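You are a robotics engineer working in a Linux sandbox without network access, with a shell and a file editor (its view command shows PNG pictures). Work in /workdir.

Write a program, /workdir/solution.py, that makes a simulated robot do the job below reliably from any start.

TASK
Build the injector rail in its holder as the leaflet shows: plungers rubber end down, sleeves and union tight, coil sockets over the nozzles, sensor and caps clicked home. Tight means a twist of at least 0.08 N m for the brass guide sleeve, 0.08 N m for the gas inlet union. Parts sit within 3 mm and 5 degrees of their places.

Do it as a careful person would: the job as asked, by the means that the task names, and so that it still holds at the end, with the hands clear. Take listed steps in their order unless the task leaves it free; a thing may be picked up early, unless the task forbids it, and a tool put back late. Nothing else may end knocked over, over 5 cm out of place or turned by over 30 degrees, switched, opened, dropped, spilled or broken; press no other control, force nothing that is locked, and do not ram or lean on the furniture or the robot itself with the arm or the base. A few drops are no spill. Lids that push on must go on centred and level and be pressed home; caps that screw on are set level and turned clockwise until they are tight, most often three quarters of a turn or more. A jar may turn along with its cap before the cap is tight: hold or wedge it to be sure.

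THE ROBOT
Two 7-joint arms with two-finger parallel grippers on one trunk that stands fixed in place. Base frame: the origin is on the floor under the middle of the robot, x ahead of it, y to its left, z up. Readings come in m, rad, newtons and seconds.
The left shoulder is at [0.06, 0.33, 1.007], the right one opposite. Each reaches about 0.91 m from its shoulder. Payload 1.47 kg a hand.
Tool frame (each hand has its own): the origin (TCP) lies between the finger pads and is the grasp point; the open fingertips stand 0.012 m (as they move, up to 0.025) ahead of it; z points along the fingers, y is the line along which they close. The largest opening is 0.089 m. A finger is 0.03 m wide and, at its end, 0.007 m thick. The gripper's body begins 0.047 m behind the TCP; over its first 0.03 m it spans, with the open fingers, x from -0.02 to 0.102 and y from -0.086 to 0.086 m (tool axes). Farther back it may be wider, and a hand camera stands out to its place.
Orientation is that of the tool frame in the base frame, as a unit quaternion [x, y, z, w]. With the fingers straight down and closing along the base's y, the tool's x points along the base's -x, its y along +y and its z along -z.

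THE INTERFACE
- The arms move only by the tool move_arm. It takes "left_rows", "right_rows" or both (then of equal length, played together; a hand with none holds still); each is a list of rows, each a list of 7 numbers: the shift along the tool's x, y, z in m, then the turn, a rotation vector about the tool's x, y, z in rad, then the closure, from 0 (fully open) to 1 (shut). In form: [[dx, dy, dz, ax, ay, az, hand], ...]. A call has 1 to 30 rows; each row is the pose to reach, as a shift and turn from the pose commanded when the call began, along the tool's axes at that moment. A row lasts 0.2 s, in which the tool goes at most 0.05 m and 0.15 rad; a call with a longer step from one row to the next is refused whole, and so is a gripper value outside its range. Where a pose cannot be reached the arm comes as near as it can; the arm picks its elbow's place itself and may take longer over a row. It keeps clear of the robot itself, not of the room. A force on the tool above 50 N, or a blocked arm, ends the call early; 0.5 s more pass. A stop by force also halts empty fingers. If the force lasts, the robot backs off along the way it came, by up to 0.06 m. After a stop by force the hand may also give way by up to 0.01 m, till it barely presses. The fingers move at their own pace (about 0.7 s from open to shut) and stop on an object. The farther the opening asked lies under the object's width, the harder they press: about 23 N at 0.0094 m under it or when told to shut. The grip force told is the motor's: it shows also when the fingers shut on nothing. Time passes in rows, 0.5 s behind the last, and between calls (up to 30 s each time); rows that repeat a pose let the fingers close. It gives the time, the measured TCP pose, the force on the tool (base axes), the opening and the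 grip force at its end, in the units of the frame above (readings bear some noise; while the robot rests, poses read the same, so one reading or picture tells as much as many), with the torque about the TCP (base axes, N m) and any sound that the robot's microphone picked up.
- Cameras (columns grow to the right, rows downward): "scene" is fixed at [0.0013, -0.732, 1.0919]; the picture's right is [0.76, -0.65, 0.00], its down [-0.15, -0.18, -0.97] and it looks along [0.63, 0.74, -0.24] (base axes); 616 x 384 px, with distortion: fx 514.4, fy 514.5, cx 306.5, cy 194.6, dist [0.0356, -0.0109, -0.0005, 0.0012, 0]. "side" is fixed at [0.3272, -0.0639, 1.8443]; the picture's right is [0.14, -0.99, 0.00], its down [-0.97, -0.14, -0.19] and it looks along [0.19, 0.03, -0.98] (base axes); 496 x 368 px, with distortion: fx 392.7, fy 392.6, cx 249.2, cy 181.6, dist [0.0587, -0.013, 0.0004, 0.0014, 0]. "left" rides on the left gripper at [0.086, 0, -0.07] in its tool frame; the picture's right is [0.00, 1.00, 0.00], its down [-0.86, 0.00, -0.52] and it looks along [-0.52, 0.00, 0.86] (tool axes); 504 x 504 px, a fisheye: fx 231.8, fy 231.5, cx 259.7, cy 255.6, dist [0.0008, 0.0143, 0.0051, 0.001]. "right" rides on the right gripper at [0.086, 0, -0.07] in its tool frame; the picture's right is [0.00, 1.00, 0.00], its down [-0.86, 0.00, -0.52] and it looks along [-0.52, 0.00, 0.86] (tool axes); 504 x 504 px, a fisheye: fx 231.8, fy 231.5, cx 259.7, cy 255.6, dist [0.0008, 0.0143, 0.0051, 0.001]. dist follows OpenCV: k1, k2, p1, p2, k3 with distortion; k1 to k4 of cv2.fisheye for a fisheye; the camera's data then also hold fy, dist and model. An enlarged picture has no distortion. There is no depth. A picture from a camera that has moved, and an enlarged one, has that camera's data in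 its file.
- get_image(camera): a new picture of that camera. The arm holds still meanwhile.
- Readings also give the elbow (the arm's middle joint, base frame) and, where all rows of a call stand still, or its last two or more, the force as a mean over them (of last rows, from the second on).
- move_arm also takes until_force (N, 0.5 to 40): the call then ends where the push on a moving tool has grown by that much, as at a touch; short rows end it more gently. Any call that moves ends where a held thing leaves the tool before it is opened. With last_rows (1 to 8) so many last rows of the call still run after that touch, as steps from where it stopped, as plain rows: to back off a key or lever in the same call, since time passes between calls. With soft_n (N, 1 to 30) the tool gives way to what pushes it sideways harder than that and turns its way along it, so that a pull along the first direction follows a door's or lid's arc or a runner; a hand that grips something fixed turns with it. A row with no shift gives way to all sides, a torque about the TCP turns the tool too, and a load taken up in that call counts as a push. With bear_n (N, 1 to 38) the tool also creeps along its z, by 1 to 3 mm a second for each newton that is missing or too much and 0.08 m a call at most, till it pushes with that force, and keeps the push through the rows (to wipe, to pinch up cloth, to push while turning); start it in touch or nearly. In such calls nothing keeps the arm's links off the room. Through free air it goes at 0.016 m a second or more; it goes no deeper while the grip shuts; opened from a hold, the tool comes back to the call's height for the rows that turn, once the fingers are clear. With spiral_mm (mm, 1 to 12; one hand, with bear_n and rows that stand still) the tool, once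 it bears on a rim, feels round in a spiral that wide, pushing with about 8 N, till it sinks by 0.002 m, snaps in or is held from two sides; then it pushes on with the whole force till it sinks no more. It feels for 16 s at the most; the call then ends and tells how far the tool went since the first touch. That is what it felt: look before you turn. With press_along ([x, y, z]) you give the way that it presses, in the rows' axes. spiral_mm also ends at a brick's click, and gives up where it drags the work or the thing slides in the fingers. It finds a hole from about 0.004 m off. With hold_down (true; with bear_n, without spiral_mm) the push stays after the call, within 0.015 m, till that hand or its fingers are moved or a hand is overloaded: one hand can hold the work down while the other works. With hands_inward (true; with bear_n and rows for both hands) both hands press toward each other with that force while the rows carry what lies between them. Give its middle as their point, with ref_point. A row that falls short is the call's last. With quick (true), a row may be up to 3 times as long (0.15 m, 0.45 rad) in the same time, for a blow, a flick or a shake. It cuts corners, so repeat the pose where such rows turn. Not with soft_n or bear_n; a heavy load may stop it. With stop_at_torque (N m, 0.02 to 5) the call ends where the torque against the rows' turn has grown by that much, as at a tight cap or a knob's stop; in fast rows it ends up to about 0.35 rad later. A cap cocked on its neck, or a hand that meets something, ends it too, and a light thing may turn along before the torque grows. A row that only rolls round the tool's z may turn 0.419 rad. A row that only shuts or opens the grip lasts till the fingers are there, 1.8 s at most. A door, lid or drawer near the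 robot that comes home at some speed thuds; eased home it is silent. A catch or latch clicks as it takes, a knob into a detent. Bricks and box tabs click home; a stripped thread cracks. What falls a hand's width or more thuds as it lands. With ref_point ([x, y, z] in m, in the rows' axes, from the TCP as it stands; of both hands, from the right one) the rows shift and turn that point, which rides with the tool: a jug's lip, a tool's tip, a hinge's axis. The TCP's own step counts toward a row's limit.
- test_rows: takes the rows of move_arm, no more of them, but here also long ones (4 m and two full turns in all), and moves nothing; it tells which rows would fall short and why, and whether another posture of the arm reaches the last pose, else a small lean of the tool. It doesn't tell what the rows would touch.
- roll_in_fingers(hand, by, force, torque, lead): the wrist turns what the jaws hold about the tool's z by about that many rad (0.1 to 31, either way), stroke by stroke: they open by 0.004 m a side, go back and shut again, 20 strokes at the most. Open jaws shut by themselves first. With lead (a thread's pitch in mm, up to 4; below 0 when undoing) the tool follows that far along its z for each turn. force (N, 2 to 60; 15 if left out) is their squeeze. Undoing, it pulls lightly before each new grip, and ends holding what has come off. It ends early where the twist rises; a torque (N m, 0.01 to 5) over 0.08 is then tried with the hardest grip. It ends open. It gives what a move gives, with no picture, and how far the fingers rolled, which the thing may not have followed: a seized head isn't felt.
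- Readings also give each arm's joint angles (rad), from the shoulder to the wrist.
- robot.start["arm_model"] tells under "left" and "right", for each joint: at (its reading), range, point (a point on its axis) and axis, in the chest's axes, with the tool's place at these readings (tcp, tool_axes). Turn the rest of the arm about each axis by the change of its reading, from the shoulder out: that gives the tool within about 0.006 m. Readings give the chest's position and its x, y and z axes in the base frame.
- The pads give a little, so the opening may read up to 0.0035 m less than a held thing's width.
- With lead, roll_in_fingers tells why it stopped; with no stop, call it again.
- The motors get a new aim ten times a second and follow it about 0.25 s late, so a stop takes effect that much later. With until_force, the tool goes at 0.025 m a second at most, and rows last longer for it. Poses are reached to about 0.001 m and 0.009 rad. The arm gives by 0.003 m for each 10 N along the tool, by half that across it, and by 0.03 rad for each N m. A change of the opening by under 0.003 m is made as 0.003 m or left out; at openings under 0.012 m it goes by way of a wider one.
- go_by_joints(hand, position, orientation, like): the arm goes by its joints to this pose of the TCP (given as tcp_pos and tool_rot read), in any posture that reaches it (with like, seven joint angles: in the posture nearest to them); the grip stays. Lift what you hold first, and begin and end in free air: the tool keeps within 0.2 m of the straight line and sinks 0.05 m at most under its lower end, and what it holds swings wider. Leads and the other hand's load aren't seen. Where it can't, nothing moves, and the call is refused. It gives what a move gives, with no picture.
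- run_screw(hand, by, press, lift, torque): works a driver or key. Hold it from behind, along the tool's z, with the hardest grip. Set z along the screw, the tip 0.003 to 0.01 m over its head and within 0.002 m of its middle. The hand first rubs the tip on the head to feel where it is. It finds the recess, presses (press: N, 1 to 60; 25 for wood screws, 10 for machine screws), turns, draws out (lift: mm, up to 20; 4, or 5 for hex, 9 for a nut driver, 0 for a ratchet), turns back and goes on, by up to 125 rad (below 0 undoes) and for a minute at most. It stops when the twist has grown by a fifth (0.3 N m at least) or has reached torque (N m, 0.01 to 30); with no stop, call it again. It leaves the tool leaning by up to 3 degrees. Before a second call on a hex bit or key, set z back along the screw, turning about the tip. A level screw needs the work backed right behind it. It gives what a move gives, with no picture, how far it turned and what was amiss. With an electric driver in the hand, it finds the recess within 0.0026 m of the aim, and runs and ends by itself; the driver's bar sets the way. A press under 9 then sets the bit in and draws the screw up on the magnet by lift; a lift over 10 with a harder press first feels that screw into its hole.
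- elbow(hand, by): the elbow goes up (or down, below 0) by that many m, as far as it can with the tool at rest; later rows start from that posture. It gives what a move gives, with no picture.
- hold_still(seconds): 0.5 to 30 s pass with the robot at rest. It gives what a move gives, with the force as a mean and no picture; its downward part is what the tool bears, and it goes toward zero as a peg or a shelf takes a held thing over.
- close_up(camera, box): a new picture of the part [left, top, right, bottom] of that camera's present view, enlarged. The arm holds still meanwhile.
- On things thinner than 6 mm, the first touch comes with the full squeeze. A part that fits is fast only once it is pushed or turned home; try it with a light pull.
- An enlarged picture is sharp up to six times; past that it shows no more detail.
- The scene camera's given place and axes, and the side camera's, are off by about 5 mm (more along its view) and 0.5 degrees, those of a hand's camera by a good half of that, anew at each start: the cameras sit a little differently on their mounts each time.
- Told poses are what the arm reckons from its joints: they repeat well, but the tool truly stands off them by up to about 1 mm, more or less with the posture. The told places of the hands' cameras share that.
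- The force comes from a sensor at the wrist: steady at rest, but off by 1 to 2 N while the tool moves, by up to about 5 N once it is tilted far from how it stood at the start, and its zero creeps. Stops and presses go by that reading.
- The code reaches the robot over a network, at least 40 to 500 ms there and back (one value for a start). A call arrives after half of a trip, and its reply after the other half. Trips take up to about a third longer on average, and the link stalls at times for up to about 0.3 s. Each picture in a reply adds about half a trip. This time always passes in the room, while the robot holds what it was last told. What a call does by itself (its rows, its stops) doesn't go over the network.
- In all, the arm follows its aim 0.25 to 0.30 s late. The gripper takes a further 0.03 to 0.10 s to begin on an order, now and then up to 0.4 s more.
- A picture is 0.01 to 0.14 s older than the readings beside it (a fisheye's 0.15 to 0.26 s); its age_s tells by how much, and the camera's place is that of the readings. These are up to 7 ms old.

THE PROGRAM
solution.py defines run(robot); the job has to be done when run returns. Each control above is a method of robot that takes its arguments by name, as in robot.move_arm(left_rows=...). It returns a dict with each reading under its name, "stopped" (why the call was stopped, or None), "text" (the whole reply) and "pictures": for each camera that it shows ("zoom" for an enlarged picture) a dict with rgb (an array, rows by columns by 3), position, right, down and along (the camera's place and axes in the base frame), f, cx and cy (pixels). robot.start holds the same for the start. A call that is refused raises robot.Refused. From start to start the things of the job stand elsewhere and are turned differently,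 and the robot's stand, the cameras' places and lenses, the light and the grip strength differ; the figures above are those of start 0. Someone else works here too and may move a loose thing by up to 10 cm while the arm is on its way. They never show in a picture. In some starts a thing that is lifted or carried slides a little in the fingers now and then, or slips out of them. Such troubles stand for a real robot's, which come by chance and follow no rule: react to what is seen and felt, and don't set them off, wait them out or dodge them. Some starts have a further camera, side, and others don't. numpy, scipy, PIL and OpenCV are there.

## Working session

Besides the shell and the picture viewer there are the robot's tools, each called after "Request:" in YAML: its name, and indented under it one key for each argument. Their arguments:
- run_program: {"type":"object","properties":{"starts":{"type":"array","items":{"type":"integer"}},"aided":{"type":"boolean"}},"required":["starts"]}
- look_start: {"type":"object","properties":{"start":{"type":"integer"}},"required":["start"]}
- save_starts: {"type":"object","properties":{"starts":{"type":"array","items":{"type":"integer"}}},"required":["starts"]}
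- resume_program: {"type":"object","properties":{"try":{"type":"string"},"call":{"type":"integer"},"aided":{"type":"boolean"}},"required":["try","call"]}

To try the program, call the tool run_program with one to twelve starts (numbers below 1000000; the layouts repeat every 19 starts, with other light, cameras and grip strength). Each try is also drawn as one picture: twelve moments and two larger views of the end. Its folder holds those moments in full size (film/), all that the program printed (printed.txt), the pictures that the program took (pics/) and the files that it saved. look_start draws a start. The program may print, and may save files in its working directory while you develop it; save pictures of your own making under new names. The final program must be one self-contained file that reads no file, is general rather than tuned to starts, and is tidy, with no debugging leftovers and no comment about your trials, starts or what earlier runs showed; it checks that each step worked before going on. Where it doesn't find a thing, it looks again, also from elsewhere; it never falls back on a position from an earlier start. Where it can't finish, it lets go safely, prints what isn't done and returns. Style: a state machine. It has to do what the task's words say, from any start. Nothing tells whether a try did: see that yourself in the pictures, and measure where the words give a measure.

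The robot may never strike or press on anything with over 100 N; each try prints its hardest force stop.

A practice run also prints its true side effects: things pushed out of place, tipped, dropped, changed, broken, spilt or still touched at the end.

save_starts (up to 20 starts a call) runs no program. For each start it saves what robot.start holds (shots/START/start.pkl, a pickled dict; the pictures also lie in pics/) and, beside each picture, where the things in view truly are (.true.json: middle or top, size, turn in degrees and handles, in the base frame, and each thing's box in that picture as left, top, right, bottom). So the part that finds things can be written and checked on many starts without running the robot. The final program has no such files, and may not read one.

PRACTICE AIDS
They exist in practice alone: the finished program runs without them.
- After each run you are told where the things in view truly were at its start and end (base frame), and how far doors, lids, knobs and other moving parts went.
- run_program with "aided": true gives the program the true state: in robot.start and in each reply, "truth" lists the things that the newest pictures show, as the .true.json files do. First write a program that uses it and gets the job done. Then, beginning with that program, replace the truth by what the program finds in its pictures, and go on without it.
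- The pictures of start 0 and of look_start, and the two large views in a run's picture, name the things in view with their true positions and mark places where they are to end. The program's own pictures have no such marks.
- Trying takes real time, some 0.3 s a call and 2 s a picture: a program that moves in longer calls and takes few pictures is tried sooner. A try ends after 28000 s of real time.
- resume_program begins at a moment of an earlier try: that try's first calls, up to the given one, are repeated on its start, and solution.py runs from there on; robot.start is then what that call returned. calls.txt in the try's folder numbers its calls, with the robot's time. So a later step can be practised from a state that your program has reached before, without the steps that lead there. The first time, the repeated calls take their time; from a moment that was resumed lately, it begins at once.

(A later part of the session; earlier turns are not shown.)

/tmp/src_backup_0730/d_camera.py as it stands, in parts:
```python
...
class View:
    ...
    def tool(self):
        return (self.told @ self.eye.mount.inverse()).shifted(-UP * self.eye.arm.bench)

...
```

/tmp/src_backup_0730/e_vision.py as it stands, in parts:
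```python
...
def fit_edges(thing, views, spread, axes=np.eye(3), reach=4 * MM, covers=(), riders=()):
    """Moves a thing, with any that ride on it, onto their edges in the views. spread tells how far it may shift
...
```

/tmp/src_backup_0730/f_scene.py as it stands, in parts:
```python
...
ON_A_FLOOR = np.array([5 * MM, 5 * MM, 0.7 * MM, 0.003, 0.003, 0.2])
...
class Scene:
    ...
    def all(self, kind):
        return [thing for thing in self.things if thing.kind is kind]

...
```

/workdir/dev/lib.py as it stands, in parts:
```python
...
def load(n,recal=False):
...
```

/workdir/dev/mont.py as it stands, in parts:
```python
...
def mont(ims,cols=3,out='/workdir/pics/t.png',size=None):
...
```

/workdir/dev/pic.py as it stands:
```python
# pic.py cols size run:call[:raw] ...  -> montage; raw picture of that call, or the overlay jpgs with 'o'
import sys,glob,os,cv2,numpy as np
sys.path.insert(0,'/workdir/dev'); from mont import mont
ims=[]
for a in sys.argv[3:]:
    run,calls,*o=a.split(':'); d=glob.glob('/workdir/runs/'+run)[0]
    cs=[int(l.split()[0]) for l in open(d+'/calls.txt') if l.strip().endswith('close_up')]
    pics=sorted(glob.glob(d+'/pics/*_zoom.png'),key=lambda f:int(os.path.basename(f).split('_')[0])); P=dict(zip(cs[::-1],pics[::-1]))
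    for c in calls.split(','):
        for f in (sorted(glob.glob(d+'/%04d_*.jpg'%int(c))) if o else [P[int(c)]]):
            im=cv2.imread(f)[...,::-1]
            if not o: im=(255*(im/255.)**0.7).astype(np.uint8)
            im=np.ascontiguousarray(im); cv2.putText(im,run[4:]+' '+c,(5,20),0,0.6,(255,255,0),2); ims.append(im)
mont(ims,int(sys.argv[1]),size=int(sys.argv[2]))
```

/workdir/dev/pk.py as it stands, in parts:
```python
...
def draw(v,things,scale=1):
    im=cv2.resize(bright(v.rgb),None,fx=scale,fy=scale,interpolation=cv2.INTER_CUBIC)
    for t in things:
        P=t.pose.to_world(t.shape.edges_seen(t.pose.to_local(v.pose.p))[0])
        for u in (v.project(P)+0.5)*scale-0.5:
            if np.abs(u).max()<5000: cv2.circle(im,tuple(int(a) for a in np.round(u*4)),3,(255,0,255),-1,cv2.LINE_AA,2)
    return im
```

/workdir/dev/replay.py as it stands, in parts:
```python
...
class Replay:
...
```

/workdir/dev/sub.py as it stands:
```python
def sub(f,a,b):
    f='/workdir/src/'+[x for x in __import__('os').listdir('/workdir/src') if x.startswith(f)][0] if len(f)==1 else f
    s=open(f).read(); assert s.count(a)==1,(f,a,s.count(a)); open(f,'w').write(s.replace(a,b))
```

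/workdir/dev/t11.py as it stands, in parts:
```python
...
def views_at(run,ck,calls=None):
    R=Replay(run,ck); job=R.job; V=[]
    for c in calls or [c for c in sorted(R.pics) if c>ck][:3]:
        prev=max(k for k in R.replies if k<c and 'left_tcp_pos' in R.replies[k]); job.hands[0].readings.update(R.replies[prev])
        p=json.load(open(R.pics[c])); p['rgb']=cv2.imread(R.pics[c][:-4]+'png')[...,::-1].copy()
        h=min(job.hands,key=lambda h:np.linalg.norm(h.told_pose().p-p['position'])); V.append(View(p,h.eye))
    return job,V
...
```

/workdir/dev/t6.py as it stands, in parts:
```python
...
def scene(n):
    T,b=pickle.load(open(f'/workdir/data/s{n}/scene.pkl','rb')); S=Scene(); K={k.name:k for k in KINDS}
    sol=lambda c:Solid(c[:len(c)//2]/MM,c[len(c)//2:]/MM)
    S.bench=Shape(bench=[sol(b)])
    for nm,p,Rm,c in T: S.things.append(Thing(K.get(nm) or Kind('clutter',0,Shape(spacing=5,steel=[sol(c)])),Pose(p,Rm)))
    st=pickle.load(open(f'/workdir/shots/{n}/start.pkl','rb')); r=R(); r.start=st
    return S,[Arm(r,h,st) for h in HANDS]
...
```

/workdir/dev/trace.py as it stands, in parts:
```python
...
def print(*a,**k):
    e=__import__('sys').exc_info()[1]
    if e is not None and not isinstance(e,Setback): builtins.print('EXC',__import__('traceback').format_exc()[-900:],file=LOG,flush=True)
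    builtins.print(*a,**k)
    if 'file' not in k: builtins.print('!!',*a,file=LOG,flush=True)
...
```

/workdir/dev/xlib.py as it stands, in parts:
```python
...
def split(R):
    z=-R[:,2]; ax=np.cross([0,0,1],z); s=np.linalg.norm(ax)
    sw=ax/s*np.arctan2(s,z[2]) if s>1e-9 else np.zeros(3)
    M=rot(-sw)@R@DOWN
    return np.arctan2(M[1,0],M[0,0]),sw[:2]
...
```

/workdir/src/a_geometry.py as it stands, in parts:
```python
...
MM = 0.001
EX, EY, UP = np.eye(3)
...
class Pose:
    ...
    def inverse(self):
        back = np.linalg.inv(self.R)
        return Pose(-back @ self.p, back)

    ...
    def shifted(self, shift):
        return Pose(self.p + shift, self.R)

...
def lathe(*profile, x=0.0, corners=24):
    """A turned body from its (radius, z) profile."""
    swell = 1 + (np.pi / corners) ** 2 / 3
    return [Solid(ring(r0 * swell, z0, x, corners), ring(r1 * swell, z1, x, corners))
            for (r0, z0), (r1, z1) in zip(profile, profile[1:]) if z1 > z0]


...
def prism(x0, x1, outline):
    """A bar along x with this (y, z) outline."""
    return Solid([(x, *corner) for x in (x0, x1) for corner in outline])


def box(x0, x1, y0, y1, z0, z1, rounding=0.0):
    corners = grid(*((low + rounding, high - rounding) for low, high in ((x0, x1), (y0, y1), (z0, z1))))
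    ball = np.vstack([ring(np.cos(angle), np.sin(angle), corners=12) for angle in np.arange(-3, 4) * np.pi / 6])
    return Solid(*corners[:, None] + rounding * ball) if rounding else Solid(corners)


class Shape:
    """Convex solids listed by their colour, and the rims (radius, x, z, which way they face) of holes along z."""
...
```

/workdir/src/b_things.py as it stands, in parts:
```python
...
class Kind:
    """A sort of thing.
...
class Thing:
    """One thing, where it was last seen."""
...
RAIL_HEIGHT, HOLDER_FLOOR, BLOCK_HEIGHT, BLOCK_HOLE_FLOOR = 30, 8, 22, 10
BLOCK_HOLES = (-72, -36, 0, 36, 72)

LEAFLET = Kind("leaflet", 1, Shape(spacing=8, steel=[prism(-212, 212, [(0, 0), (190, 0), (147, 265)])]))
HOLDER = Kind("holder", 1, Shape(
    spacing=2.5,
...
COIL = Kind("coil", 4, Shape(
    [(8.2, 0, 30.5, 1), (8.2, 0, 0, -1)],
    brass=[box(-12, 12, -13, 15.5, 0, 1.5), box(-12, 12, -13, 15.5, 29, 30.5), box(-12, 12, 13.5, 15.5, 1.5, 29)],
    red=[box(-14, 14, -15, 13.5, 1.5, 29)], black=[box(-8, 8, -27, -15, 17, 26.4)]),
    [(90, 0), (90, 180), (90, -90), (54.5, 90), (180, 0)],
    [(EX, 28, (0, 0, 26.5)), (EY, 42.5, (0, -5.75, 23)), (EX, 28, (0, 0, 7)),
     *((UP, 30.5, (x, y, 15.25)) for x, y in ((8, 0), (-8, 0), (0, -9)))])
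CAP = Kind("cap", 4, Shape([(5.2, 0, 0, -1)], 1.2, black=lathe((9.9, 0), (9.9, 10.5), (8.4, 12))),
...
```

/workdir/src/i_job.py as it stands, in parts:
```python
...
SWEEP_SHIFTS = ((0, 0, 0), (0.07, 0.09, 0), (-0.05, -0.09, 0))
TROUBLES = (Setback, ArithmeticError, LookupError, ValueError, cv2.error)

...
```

```bash
cd /workdir; cat > dev/t13.py <<'E'
exec(open('/workdir/dev/lib.py').read())
name=sys.argv[1]; data=pickle.load(open('/tmp/%s.pkl'%name,'rb')); data=data[::3] if name=='cap' else data[::3]+data[31:34]
if name=='coil':
    P=dict(hole=8.2,H=30.5,t=1.5,w=12,y0=-13,y1=15.5,yb=13.5,rw=14,ry0=-15,ry1=13.5,rr=2,sw=8,sy=-27,sz0=17,sz1=26.4,sr=0.6)
    def kind(p):
        g=types.SimpleNamespace(**p)
        return Kind('coil',4,Shape([(g.hole,0,g.H,1),(g.hole,0,0,-1)],brass=[box(-g.w,g.w,g.y0,g.y1,0,g.t),box(-g.w,g.w,g.y0,g.y1,g.H-g.t,g.H),box(-g.w,g.w,g.yb,g.y1,g.t,g.H-g.t)],red=[box(-g.rw,g.rw,g.ry0,g.ry1,g.t,g.H-g.t,g.rr)],black=[box(-g.sw,g.sw,g.sy,g.ry0+0.2,g.sz0,g.sz1)]))
    P.pop('sr')
else:
    P=dict(r=9.9,h=12,ch=1.5,cr=1.5,r0=0.0)
    def kind(p):
        g=types.SimpleNamespace(**p)
        return Kind('cap',4,Shape([(5.2,0,0,-1)],1.2,black=lathe((g.r-abs(g.r0),0),(g.r,abs(g.r0)),(g.r,g.h-g.ch),(g.r-g.cr,g.h))))
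poses=[d[0] for d in data]
def score(p,keep=False):
    k=kind(p); S=[]
    for i,(pose,(_,V)) in enumerate(zip(poses,data)):
        t,s=fit_edges(Thing(k,pose),V,np.array([1*MM,1*MM,.5*MM,.003,.003,.05]),reach=1.9*MM); S.append(s)
        if keep: poses[i]=t.pose
    return np.mean(S)
t=time.time(); best=score(P,True); print(best,time.time()-t,flush=True)
for step in (0.5,0.25,0.12):
    for n in P:
        for sg in (-1,1):
            moved=False
            while True:
                q=dict(P); q[n]+=sg*step
                s=score(q)
                if s>best+0.0007: P,best,moved=q,s,True
                else: break
            if moved: break
    best=score(P,True); print(round(best,3),{k:round(v,2) for k,v in P.items()},flush=True)
E
python dev/t13.py coil > /tmp/a.txt 2>&1 & python dev/t13.py cap > /tmp/b.txt 2>&1; wait; cat /tmp/a.txt /tmp/b.txt;  python dev/pic.py 3 520 $(for f in $(ls runs/030_start23/*align_cap* | head -1; ls runs/030_start33/*grasp_cap* | tail -1; ls runs/030_start32/*grasp_cap* | tail -1); do r=$(echo $f | cut -d/ -f2); c=$(basename $f | cut -c1-4 | sed 's/^0*//'); echo $r:$c:o; done) && echo ok
```

```text
0.7915851916177962 0.5121841430664062
Traceback (most recent call last):
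  File "/workdir/dev/t13.py", line 28, in <module>
    s=score(q)
  File "/workdir/dev/t13.py", line 16, in score
    k=kind(p); S=[]
  File "/workdir/dev/t13.py", line 7, in kind
    return Kind('coil',4,Shape([(g.hole,0,g.H,1),(g.hole,0,0,-1)],brass=[box(-g.w,g.w,g.y0,g.y1,0,g.t),box(-g.w,g.w,g.y0,g.y1,g.H-g.t,g.H),box(-g.w,g.w,g.yb,g.y1,g.t,g.H-g.t)],red=[box(-g.rw,g.rw,g.ry0,g.ry1,g.t,g.H-g.t,g.rr)],black=[box(-g.sw,g.sw,g.sy,g.ry0+0.2,g.sz0,g.sz1)]))
                                                                         ~~~^^^^^^^^^^^^^^^^^^^^^^^^^^
  File "/workdir/src/a_geometry.py", line 144, in box
    return Solid(*corners[:, None] + rounding * ball) if rounding else Solid(corners)
                                                                       ~~~~~^^^^^^^^^
  File "/workdir/src/a_geometry.py", line 99, in __init__
    hull = ConvexHull(self.corners)
  File "scipy/spatial/_qhull.pyx", line 2492, in scipy.spatial._qhull.ConvexHull.__init__
  File "scipy/spatial/_qhull.pyx", line 356, in scipy.spatial._qhull._Qhull.__init__
scipy.spatial._qhull.QhullError: QH6154 Qhull precision error: Initial simplex is flat (facet 1 is coplanar with the interior point)

While executing:  | qhull i Qt
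Options selected for Qhull 2020.2.r 2020/08/31:
  run-id 1282074335  incidence  Qtriangulate  _pre-merge  _zero-centrum
  _max-width 0.029  Error-roundoff 2.2e-17  _one-merge 1.5e-16
  _near-inside 7.5e-16  Visible-distance 4.3e-17  U-max-coplanar 4.3e-17
  Width-outside 8.6e-17  _wide-facet 2.6e-16  _maxoutside 1.7e-16

precision problems (corrected unless 'Q0' or an error)
      2 degenerate hyperplanes recomputed with gaussian elimination
      2 nearly singular or axis-parallel hyperplanes
      2 zero divisors during back substitute
      3 zero divisors during gaussian elimination

The input to qhull appears to be less than 3 dimensional, or a
computation has overflowed.

Qhull could not construct a clearly convex simplex from points:
- p1(v4): -0.012 -0.013     0
- p2(v3): -0.012 0.015     0
- p4(v2): 0.012 -0.013     0
- p0(v1): -0.012 -0.013     0

The center point is coplanar with a facet, or a vertex is coplanar
with a neighboring facet.  The maximum round off error for
computing distances is 2.2e-17.  The center point, facets and distances
to the center point are as follows:

center point   -0.006 -0.005875        0

facet p2 p4 p0 distance=    0
facet p1 p4 p0 distance= -0.0071
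facet p1 p2 p0 distance= -0.006
facet p1 p2 p4 distance=    0

These points either have a maximum or minimum x-coordinate, or
they maximize the determinant for k coordinates.  Trial points
are first selected from points that maximize a coordinate.

The min and max coordinates for each dimension are:
  0:    -0.012     0.012  difference= 0.024
  1:    -0.013    0.0155  difference= 0.0285
  2:         0         0  difference=    0

If the input should be full dimensional, you have several options that
may determine an initial simplex:
  - use 'QJ'  to joggle the input and make it full dimensional
  - use 'QbB' to scale the points to the unit cube
  - use 'QR0' to randomly rotate the input for different maximum points
  - use 'Qs'  to search all points for the initial simplex
  - use 'En'  to specify a maximum roundoff error less than 2.2e-17.
  - trace execution with 'T3' to see the determinant for each point.

If the input is lower dimensional:
  - use 'QJ' to joggle the input and make it full dimensional
  - use 'Qbk:0Bk:0' to delete coordinate k from the input.  You should
    pick the coordinate with the least range.  The hull will have the
    correct topology.
  - determine the flat containing the points, rotate the points
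    into a coordinate plane, and delete the other coordinates.
  - add one or more points to make the input full dimensional.

0.7549690056959817 0.43889403343200684
0.756 {'r': 9.9, 'h': 12, 'ch': 1.5, 'cr': 1.5, 'r0': 0.0}
0.757 {'r': 9.9, 'h': 12, 'ch': 1.75, 'cr': 1.5, 'r0': 0.0}
0.758 {'r': 9.9, 'h': 12.12, 'ch': 1.75, 'cr': 1.5, 'r0': 0.0}
ok
```

```bash
cd /workdir; sed -i 's/^    for n in P:/    for n in [n for n in P if n not in ("t","yb")]:/' dev/t13.py; python dev/t13.py coil 2>&1 | tail -4
```

```text
0.7915851916177962 0.4952092170715332
0.811 {'hole': 8.2, 'H': 31.0, 't': 1.5, 'w': 12, 'y0': -13, 'y1': 15.5, 'yb': 13.5, 'rw': 14, 'ry0': -15, 'ry1': 14.0, 'rr': 2.5, 'sw': 8, 'sy': -27, 'sz0': 17.5, 'sz1': 26.9}
0.82 {'hole': 8.2, 'H': 31.25, 't': 1.5, 'w': 12, 'y0': -13, 'y1': 15.5, 'yb': 13.5, 'rw': 14, 'ry0': -15, 'ry1': 14.5, 'rr': 2.5, 'sw': 8, 'sy': -27, 'sz0': 17.5, 'sz1': 27.4}
0.826 {'hole': 8.2, 'H': 31.37, 't': 1.5, 'w': 12, 'y0': -13, 'y1': 15.62, 'yb': 13.5, 'rw': 14, 'ry0': -15, 'ry1': 14.5, 'rr': 2.5, 'sw': 7.88, 'sy': -27, 'sz0': 17.5, 'sz1': 27.4}
```

View /workdir/pics/t.png

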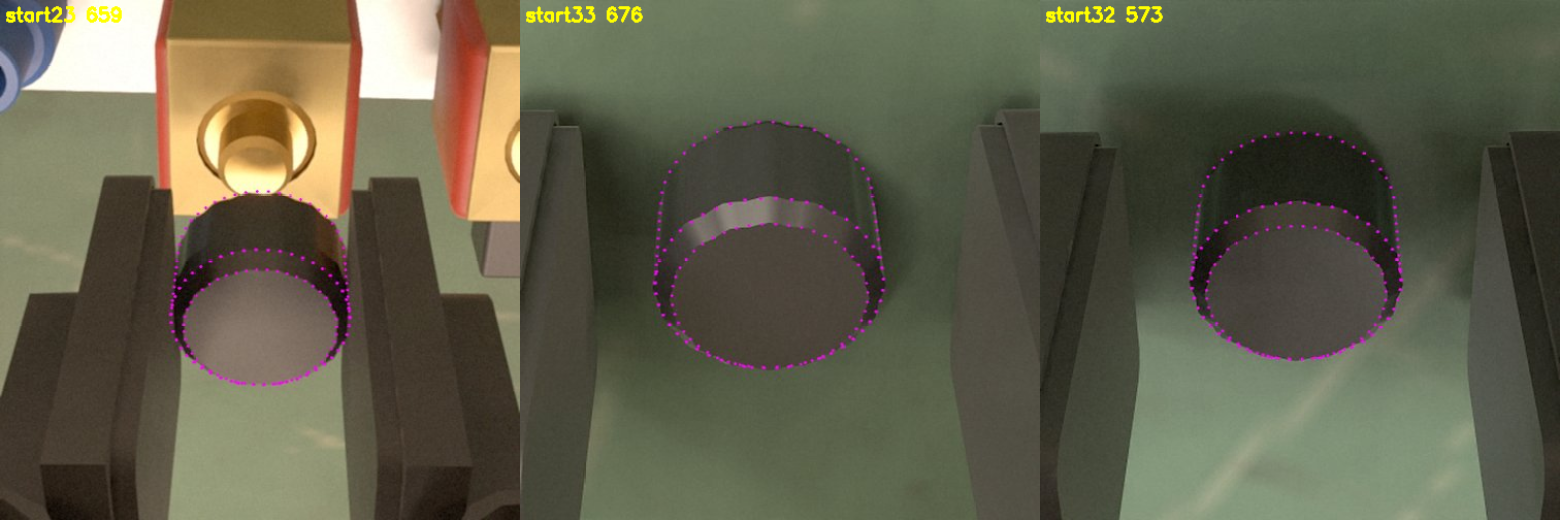

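```bash
cd /workdir; python - <<'E'
exec(open('dev/sub.py').read())
sub('b','''    [(8.2, 0, 30.5, 1), (8.2, 0, 0, -1)],
    brass=[box(-12, 12, -13, 15.5, 0, 1.5), box(-12, 12, -13, 15.5, 29, 30.5), box(-12, 12, 13.5, 15.5, 1.5, 29)],
    red=[box(-14, 14, -15, 13.5, 1.5, 29)], black=[box(-8, 8, -27, -15, 17, 26.4)]),''','''    [(8.2, 0, 31.2, 1), (8.2, 0, 0, -1)],
    brass=[box(-12, 12, -13, 15.5, 0, 1.5), box(-12, 12, -13, 15.5, 29.7, 31.2), box(-12, 12, 14, 15.5, 1.5, 29.7)],
    red=[box(-14, 14, -15, 14.5, 1.5, 29.7, 2.5)], black=[box(-8, 8, -27, -14.8, 17.5, 27.2)]),''')
sub('b','*((UP, 30.5, (x, y, 15.25)) for','*((UP, 31.2, (x, y, 15.6)) for')
sub('i','TROUBLES = (Setback, ArithmeticError, LookupError, ValueError, cv2.error)','TROUBLES = (Setback, ArithmeticError, LookupError, RuntimeError, ValueError, cv2.error)')
E
python dev/t14.py coil | cut -c1-110 | awk 'NR%3==0 || /^\[/' & python dev/t14.py sleeve | tail -1; wait
```

```text
030_start20 517 0.90 -1.9 -0.2 -0.4 | 0.92 -2.2 -0.2 -0.6 | 0.85 -2.5 0.1 -1.0
030_start23 592 0.76 0.8 0.0 2.4 | 0.78 0.8 0.6 3.0 | 0.74 0.7 0.7 3.1
030_start24 436 0.93 -0.9 0.1 0.1 | 0.92 -0.6 0.1 -0.1 | 0.87 -0.9 0.5 -0.3
030_start24 528 0.88 -0.5 0.4 0.1 | 0.90 -0.3 0.7 -0.1 | 0.84 -0.5 1.1 -0.4
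030_start27 516 0.77 -0.0 1.1 1.2 | 0.76 -0.5 0.7 1.3 | 0.73 -0.0 1.3 2.0
030_start28 455 0.90 -0.3 -1.2 0.0 | 0.90 0.2 -1.6 0.2 | 0.84 -0.5 -1.4 -0.6
030_start32 398 0.72 0.2 -0.3 1.7 | 0.75 0.2 -0.4 1.5 | 0.76 0.4 -0.1 2.4 | 0.75 0.3 -0.1 2.0 | 0.71 0.3 -0.1 
030_start32 470 0.76 0.4 0.5 1.7 | 0.78 0.0 0.2 1.9 | 0.80 0.2 0.6 1.8 | 0.72 0.2 0.4 1.9
030_start33 522 0.78 1.3 0.7 1.9 | 0.78 1.6 1.0 2.1 | 0.77 1.5 0.9 2.2 | 0.74 1.6 0.7 2.2
030_start34 506 0.90 0.5 0.7 0.1 | 0.91 0.3 0.6 -0.1 | 0.86 0.3 0.7 -0.3
030_start35 505 0.73 1.2 0.4 2.5 | 0.75 1.3 0.8 2.8 | 0.68 1.2 0.6 2.8
030_start35 575 0.90 -1.3 -0.3 -0.2 | 0.91 -1.2 0.0 -0.2 | 0.91 -1.6 -0.0 -0.3 | 0.86 -1.8 -0.1 -0.5
030_start36 443 0.90 0.2 0.2 0.2 | 0.89 0.2 0.2 -0.1 | 0.86 -0.3 0.6 -0.5
031_start48 633 0.93 0.3 0.6 -0.3 | 0.92 0.5 0.1 -0.1 | 0.87 0.1 0.4 -0.3
[0.82 0.18 0.28 1.3 ] [0.07 0.8  0.43 1.29]
[ 0.82  0.15 -0.01  0.04] [0.03 0.27 0.3  0.25]
```

```bash
cd /workdir; cat > /tmp/v.py <<'E'
exec(open('/workdir/dev/t11.py').read().split("if __name__")[0])
ims=[]
for run,ck in (('030_start35',505),('030_start23',592)):
    R=Replay(run,ck); cs=[c for c in sorted(R.pics) if c>ck][:4]; job,V=views_at(run,ck,cs)
    u=min(job.scene.all(COIL),key=lambda t:np.linalg.norm(t.middle-V[1].tool.p)); t,s=fit_edges(u,V[:2],ON_A_FLOOR); hold=V[1].tool.inverse()@t.pose
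    hold=hold.shifted(-EY*hold.p[1])
    ims+=[draw(V[1],[t],2),draw(V[2],[Thing(COIL,V[2].tool@hold)],2)]
mont(ims,2,size=900)
E
python /tmp/v.py && echo ok
```

```text
ok
```

View /workdir/pics/t.png

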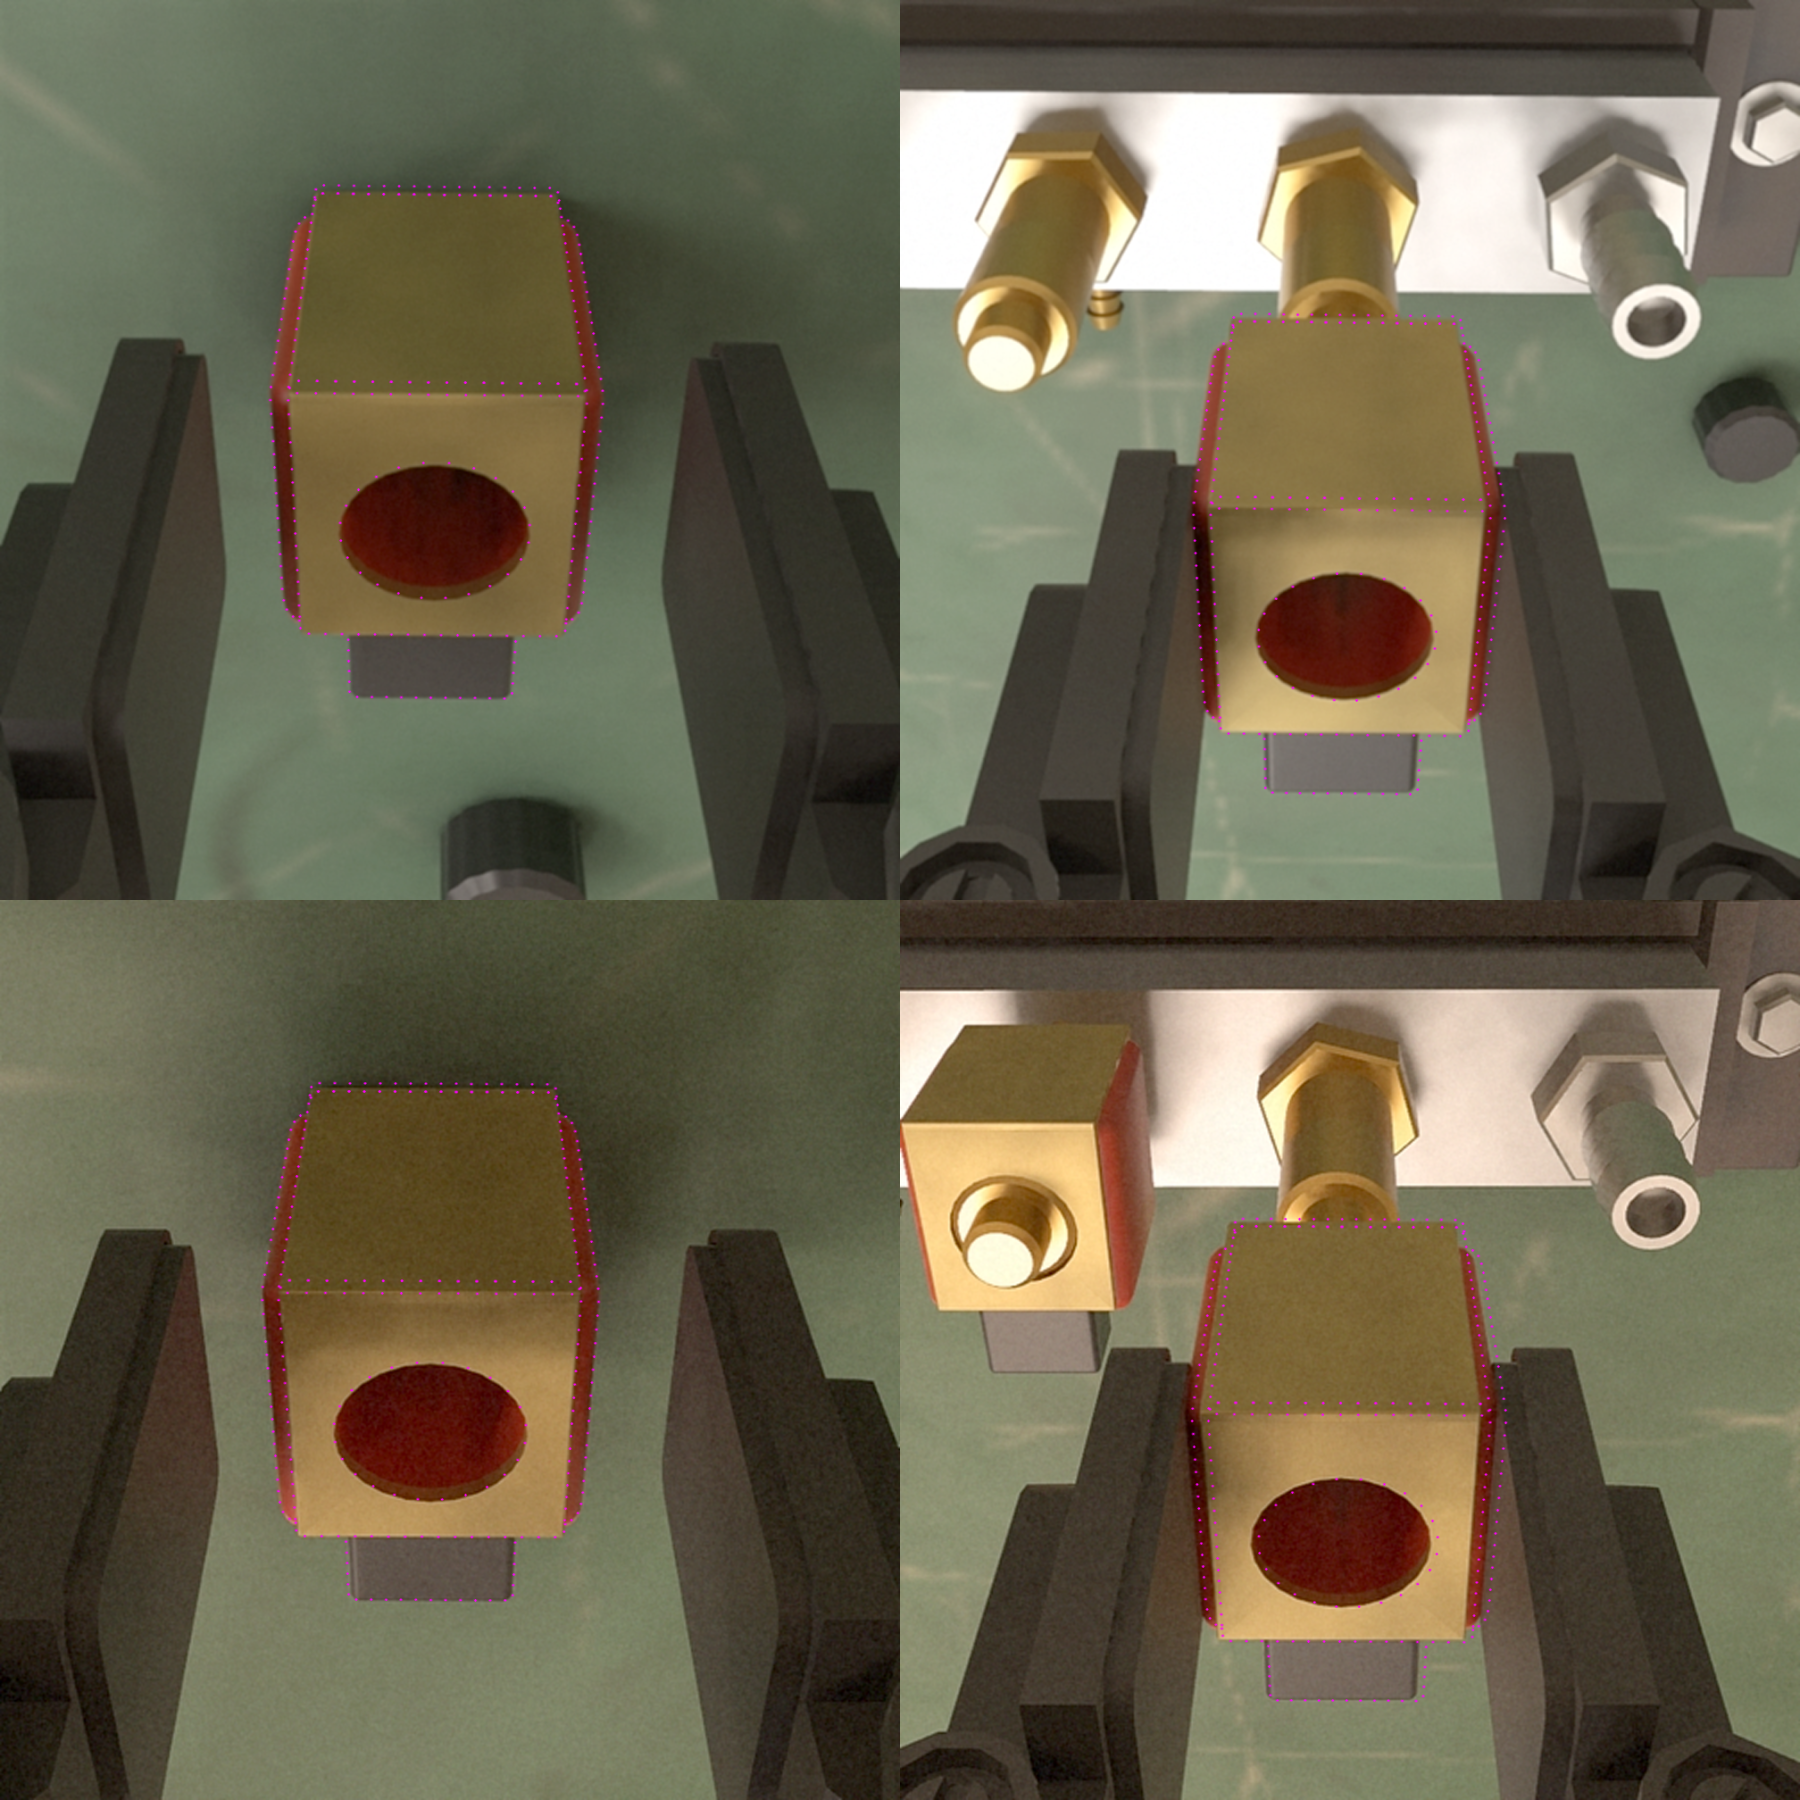

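```bash
cd /workdir; python - <<'E'
exec(open('dev/sub.py').read())
sub('b','''    brass=[box(-12, 12, -13, 15.5, 0, 1.5), box(-12, 12, -13, 15.5, 29.7, 31.2), box(-12, 12, 14, 15.5, 1.5, 29.7)],
''','''    brass=[prism(-12, 12, YOKE[side:side + 2].reshape(4, 2)) for side in range(3)],
''')
sub('b','''BLOCK_HOLES = (-72, -36, 0, 36, 72)
''','''BLOCK_HOLES = (-72, -36, 0, 36, 72)
# The corners of the bent plate round a coil, as (y, z) on its outside and on its inside.
YOKE = np.array([[(-13, 0), (-13, 1.5)], [(15.5, 0), (14, 1.5)], [(15.5, 31.2), (14, 29.7)], [(-13, 31.2), (-13, 29.7)]])
''')
s=open('dev/t13.py').read()
s=s.replace("brass=[box(-g.w,g.w,g.y0,g.y1,0,g.t),box(-g.w,g.w,g.y0,g.y1,g.H-g.t,g.H),box(-g.w,g.w,g.yb,g.y1,g.t,g.H-g.t)]","brass=[prism(-g.w,g.w,np.array([[(g.y0,0),(g.y0,g.t)],[(g.y1,0),(g.y1-g.t,g.t)],[(g.y1,g.H),(g.y1-g.t,g.H-g.t)],[(g.y0,g.H),(g.y0,g.H-g.t)]])[i:i+2].reshape(4,2)) for i in range(3)]").replace("H=30.5","H=31.2").replace("ry1=13.5,rr=2,","ry1=14.5,rr=2.5,").replace("sz0=17,sz1=26.4","sz0=17.5,sz1=27.2").replace("(0.5,0.25,0.12)","(0.4,0.2,0.1)")
open('dev/t13.py','w').write(s)
E
python dev/t14.py coil | cut -c1-110 | awk 'NR%5==0 || /^\[/' & python dev/t13.py coil | tail -2; wait
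```

```text
030_start23 518 0.92 -0.8 -0.2 -0.5 | 0.92 -1.0 -0.2 -0.7 | 0.86 -1.2 0.1 -0.7
030_start24 456 0.86 -0.3 0.0 -0.6 | 0.88 -0.2 -0.3 -0.3 | 0.92 -0.1 -0.4 -0.5 | 0.83 0.1 -0.4 -0.3
030_start27 516 0.89 -0.6 1.2 -0.4 | 0.88 -0.5 0.5 -0.3 | 0.84 -0.7 1.2 -0.7
030_start28 510 0.89 -0.5 0.3 0.0 | 0.88 -0.2 0.2 0.3 | 0.89 -0.5 0.5 -0.1 | 0.82 0.1 0.7 0.8
030_start33 465 0.87 0.0 -0.0 -0.2 | 0.86 -0.4 -0.0 -0.4 | 0.82 -0.3 0.0 -0.6
030_start34 506 0.89 0.4 0.7 0.1 | 0.91 0.3 0.7 -0.1 | 0.86 0.3 0.7 -0.3
030_start35 540 0.90 -0.1 0.2 -0.2 | 0.92 -0.0 0.4 -0.3 | 0.88 -0.3 0.6 -0.5
030_start36 460 0.88 -0.3 0.1 -0.0 | 0.89 -0.1 0.4 -0.1 | 0.90 -0.3 -0.0 -0.1 | 0.84 -0.1 0.5 -0.3
[ 0.9  -0.26  0.25 -0.21] [0.02 0.58 0.43 0.43]
0.885 {'hole': 8.2, 'H': 31.0, 't': 1.5, 'w': 12, 'y0': -13, 'y1': 15.7, 'yb': 13.5, 'rw': 14, 'ry0': -15, 'ry1': 14.9, 'rr': 2.5, 'sw': 7.8, 'sy': -27, 'sz0': 17.5, 'sz1': 27.2}
0.886 {'hole': 8.2, 'H': 30.9, 't': 1.5, 'w': 12, 'y0': -13, 'y1': 15.7, 'yb': 13.5, 'rw': 14, 'ry0': -15, 'ry1': 14.9, 'rr': 2.5, 'sw': 7.8, 'sy': -27, 'sz0': 17.5, 'sz1': 27.1}
```

```bash
cd /workdir; python - <<'E'
exec(open('dev/sub.py').read())
sub('b','YOKE = np.array([[(-13, 0), (-13, 1.5)], [(15.5, 0), (14, 1.5)], [(15.5, 31.2), (14, 29.7)], [(-13, 31.2), (-13, 29.7)]])','YOKE = np.array([[(-13, 0), (-13, 1.5)], [(15.7, 0), (15, 1.5)], [(15.7, 31), (15, 29.5)], [(-13, 31), (-13, 29.5)]])')
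sub('b','[(8.2, 0, 31.2, 1),','[(8.2, 0, 31, 1),')
sub('b','red=[box(-14, 14, -15, 14.5, 1.5, 29.7, 2.5)], black=[box(-8, 8, -27, -14.8, 17.5, 27.2)]','red=[box(-14, 14, -15, 15, 1.5, 29.5, 2.5)], black=[box(-7.9, 7.9, -27, -14.8, 17.5, 27.1)]')
sub('b','*((UP, 31.2, (x, y, 15.6)) for','*((UP, 31, (x, y, 15.5)) for')
sub('b','(EY, 42.5, (0, -5.75, 23))','(EY, 42.7, (0, -5.65, 23))')
E
python dev/t14.py coil | tail -1; python dev/pic.py 3 480 031_start45:390:o && echo ok
```

```text
[ 0.91 -0.16  0.22 -0.04] [0.02 0.56 0.44 0.42]
ok
```

View /workdir/pics/t.png

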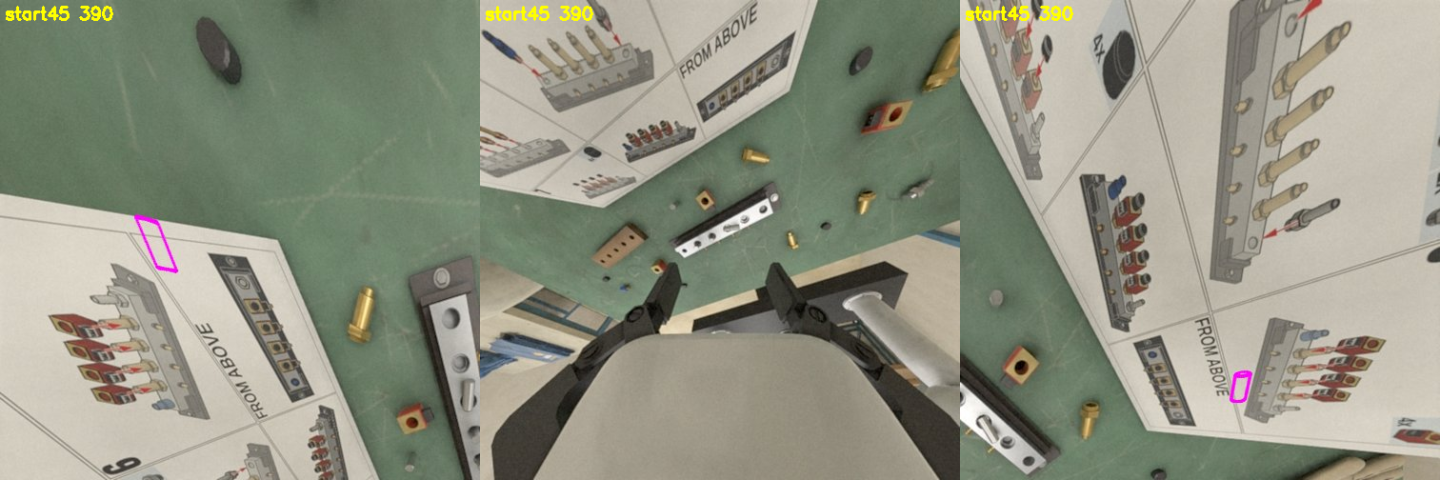

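```bash
cd /workdir; cat dev/t10.py; cat dev/t6.py | head -30; cat dev/t4.py | head -30
```

```text
# random displacement planner test
exec(open('/workdir/dev/t6.py').read().split("if __name__")[0])
def trial(seed):
    g=np.random.default_rng(seed); n=seed%19; S,arms=scene(n); P=Planner(S,arms)
    k=g.choice([0,1,1,2,2,3,4,5,5,6,6]); step=STEPS[k]
    for s in S.seats:
        if STEPS.index(next(t for t in STEPS if t.kind is s.kind))<k:
            p=next(t for t in S.loose() if t.kind is s.kind); p.pose=s.pose; s.part=p
    parts=[t for t in S.loose() if t.kind is step.kind]; part=parts[g.integers(len(parts))]
    seats=[s for s in S.seats if s.kind is step.kind]; seat=seats[g.integers(len(seats))]
    for s,p in zip([s for s in seats if s is not seat],[p for p in parts if p is not part]): p.pose=s.pose; s.part=p
    S.things.remove(part); home=part.middle if g.random()<0.75 else seat.pose.p
    for _ in range(200):
        spot=home*(1,1,0)+np.r_[g.normal(0,0.035,2),0]; rests=step.kind.rests
        rest=rests[g.integers(len(rests))] if step.kind is not RAIL else rests[int(g.random()<0.15)]
        fl=S.floor(step.kind,rest,spot)
        if fl: continue
        part.pose=Pose(spot,turn(UP*g.uniform(0,6.3)))@rest
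        if S.bench.distance(part.middle[None])[0]<-0.02 and not any(S.blockers(part.shape,part.pose,0.5*MM)) and not S.overlaps(part): break
    S.things.append(part); p0=part.middle; tilt=round(np.degrees(part.tilt)); t0=time.time(); o=''; ax=part.pose.axis
    for a in arms: setpose(a,Pose((0.3,0.52*a.side,0.32),tool_axes(1.3*a.side)))
    gap=min((t.shape.distance(t.pose.to_local(part.pose.to_world(part.shape.cloud))).min(),t.kind.name) for t in S.things if t is not part)
    ok=False
    for it in range(7):
        tr=P.next_transfer([seat])
        if not tr: break
        gr=tr.grip; tr.thing.pose=tr.goal if tr.seat else Thing(tr.thing.kind,tr.goal).settled().pose
        o+=' '+('['+tr.thing.kind.name[:3]+']' if tr.thing is not part else '')+gr.hand.hand[0]+'(%d,%d)'%(gr.jaws,round(np.degrees(gr.lean)))
        if tr.seat: ok=True; break
    print('ok  ' if ok else 'FAIL',seed,'L%d'%n,step.kind.name,p0,'tilt',tilt,'hd %d'%np.degrees(heading(ax)),'reach %.2f'%min(np.linalg.norm(p0-a.shoulder) for a in arms),'gap %.0f %s'%(gap[0]/MM,gap[1]),'t%.0f'%(time.time()-t0),o,flush=True)
if __name__=='__main__':
  for s in eval(sys.argv[1]): trial(s)
exec(open('/workdir/dev/lib.py').read())
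class R: pass
def scene(n):
    T,b=pickle.load(open(f'/workdir/data/s{n}/scene.pkl','rb')); S=Scene(); K={k.name:k for k in KINDS}
    sol=lambda c:Solid(c[:len(c)//2]/MM,c[len(c)//2:]/MM)
    S.bench=Shape(bench=[sol(b)])
    for nm,p,Rm,c in T: S.things.append(Thing(K.get(nm) or Kind('clutter',0,Shape(spacing=5,steel=[sol(c)])),Pose(p,Rm)))
    st=pickle.load(open(f'/workdir/shots/{n}/start.pkl','rb')); r=R(); r.start=st
    return S,[Arm(r,h,st) for h in HANDS]
def setpose(a,p):
    a.readings[a.hand+'_tcp_pos']=p.p+UP*0.74; a.readings[a.hand+'_tool_rot']=Rotation.from_matrix(p.R).as_quat()
def go(n):
    S,arms=scene(n); P=Planner(S,arms); out=[]; t0=time.time()
    for step in STEPS:
        o=step.kind.name[:3]+':'
        for it in range(16):
            seats=[s for s in S.seats if s.kind is step.kind and not s.part]
            if not seats: break
            tr=P.next_transfer(seats)
            if not tr: o+=' FAIL'+str([p.middle for p in S.loose() if p.kind is step.kind]); break
            g=tr.grip; tr.thing.pose=tr.goal
            for a in arms: setpose(a,tr.tool_at_goal if a is g.hand else Pose((0.3,0.52*a.side,0.32),tool_axes(1.3*a.side)))
            o+=' '+('['+tr.thing.kind.name[:3]+']' if tr.thing.kind is not step.kind else '')+g.hand.hand[0]+('' if tr.seat else '(%d,%d,%d%s)'%(g.jaws,round(np.degrees(g.lean)),round(np.degrees(angle_between(tr.tool_at_goal.axis,-UP))),' o%d'%round(g.offset/MM) if g.offset else ''))+('!' if g.opening<g.width(tr.thing)+.007 else '')
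            if tr.seat: tr.seat.part=tr.thing; o+=';'
        out.append(o)
    print(n,'t%.0f'%(time.time()-t0),' '.join(out),flush=True)
if __name__=='__main__':
  for n in eval(sys.argv[1]): go(n)
exec(open('/workdir/dev/lib.py').read())
TN={'injector rail':RAIL,'injector plunger':PLUNGER,'injector coil':COIL,'brass guide sleeve':SLEEVE,'coil retaining cap':CAP}
def run(n,verbose):
    V=load(n); t=time.time(); S=Scene(); S.outline_bench(V); S.find_leaflet(V); S.explain(V); S.search(V,KINDS[1:4]); S.outline_clutter(V); S.search(V,SMALL_PARTS); t=time.time()-t
    bad=[]
    for T in truth(n):
        k=TN[T['name']]; c=np.array(T['centre'])-[0,0,.74]; mid=lambda x:x.pose.to_world((x.shape.corners.min(0)+x.shape.corners.max(0))/2); th=min(S.all(k),key=lambda x:np.linalg.norm(mid(x)-c),default=None)
        if th is None: bad.append((k.name,'none')); continue
        e=np.linalg.norm(mid(th)-c)*1000; ey=0
        if k in(RAIL,COIL): ey=(np.degrees(heading(th.pose.R[:,0]))-T['yaw']+180)%360-180
        if k is SLEEVE or k is PLUNGER and 1<th.tilt<2: ey=(np.degrees(heading(th.pose.axis))-T['yaw']+180)%360-180
        if e>2.5 or abs(ey)>4: bad.append((k.name,c,round(float(e),1),round(ey)))
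    print(n,'t %.0f'%t,[k.name for k in S.missing()],bad,end='')
    print(' tilts',*[x.kind.name[:3]+str(round(np.degrees(x.tilt))) for x in S.things if x.kind in(CAP,COIL,PLUNGER,RAIL) and x.tilt>.2],'clutter',sum(x.kind.name=='clutter' for x in S.things),end='')
    print()
    pickle.dump(([(x.kind.name,x.pose.p,x.pose.R,x.shape.corners) for x in S.things],S.bench.corners),open(f'/workdir/data/s{n}/scene.pkl','wb'))
    return V,S
if __name__=='__main__':
    ns=eval(sys.argv[1])
    for n in ns: V,S=run(n,len(ns)==1)
    if len(ns)==1: mont([draw(V[i],S.things) for i in (1,2,3,4,14,15,16,17)],4,size=480)
```

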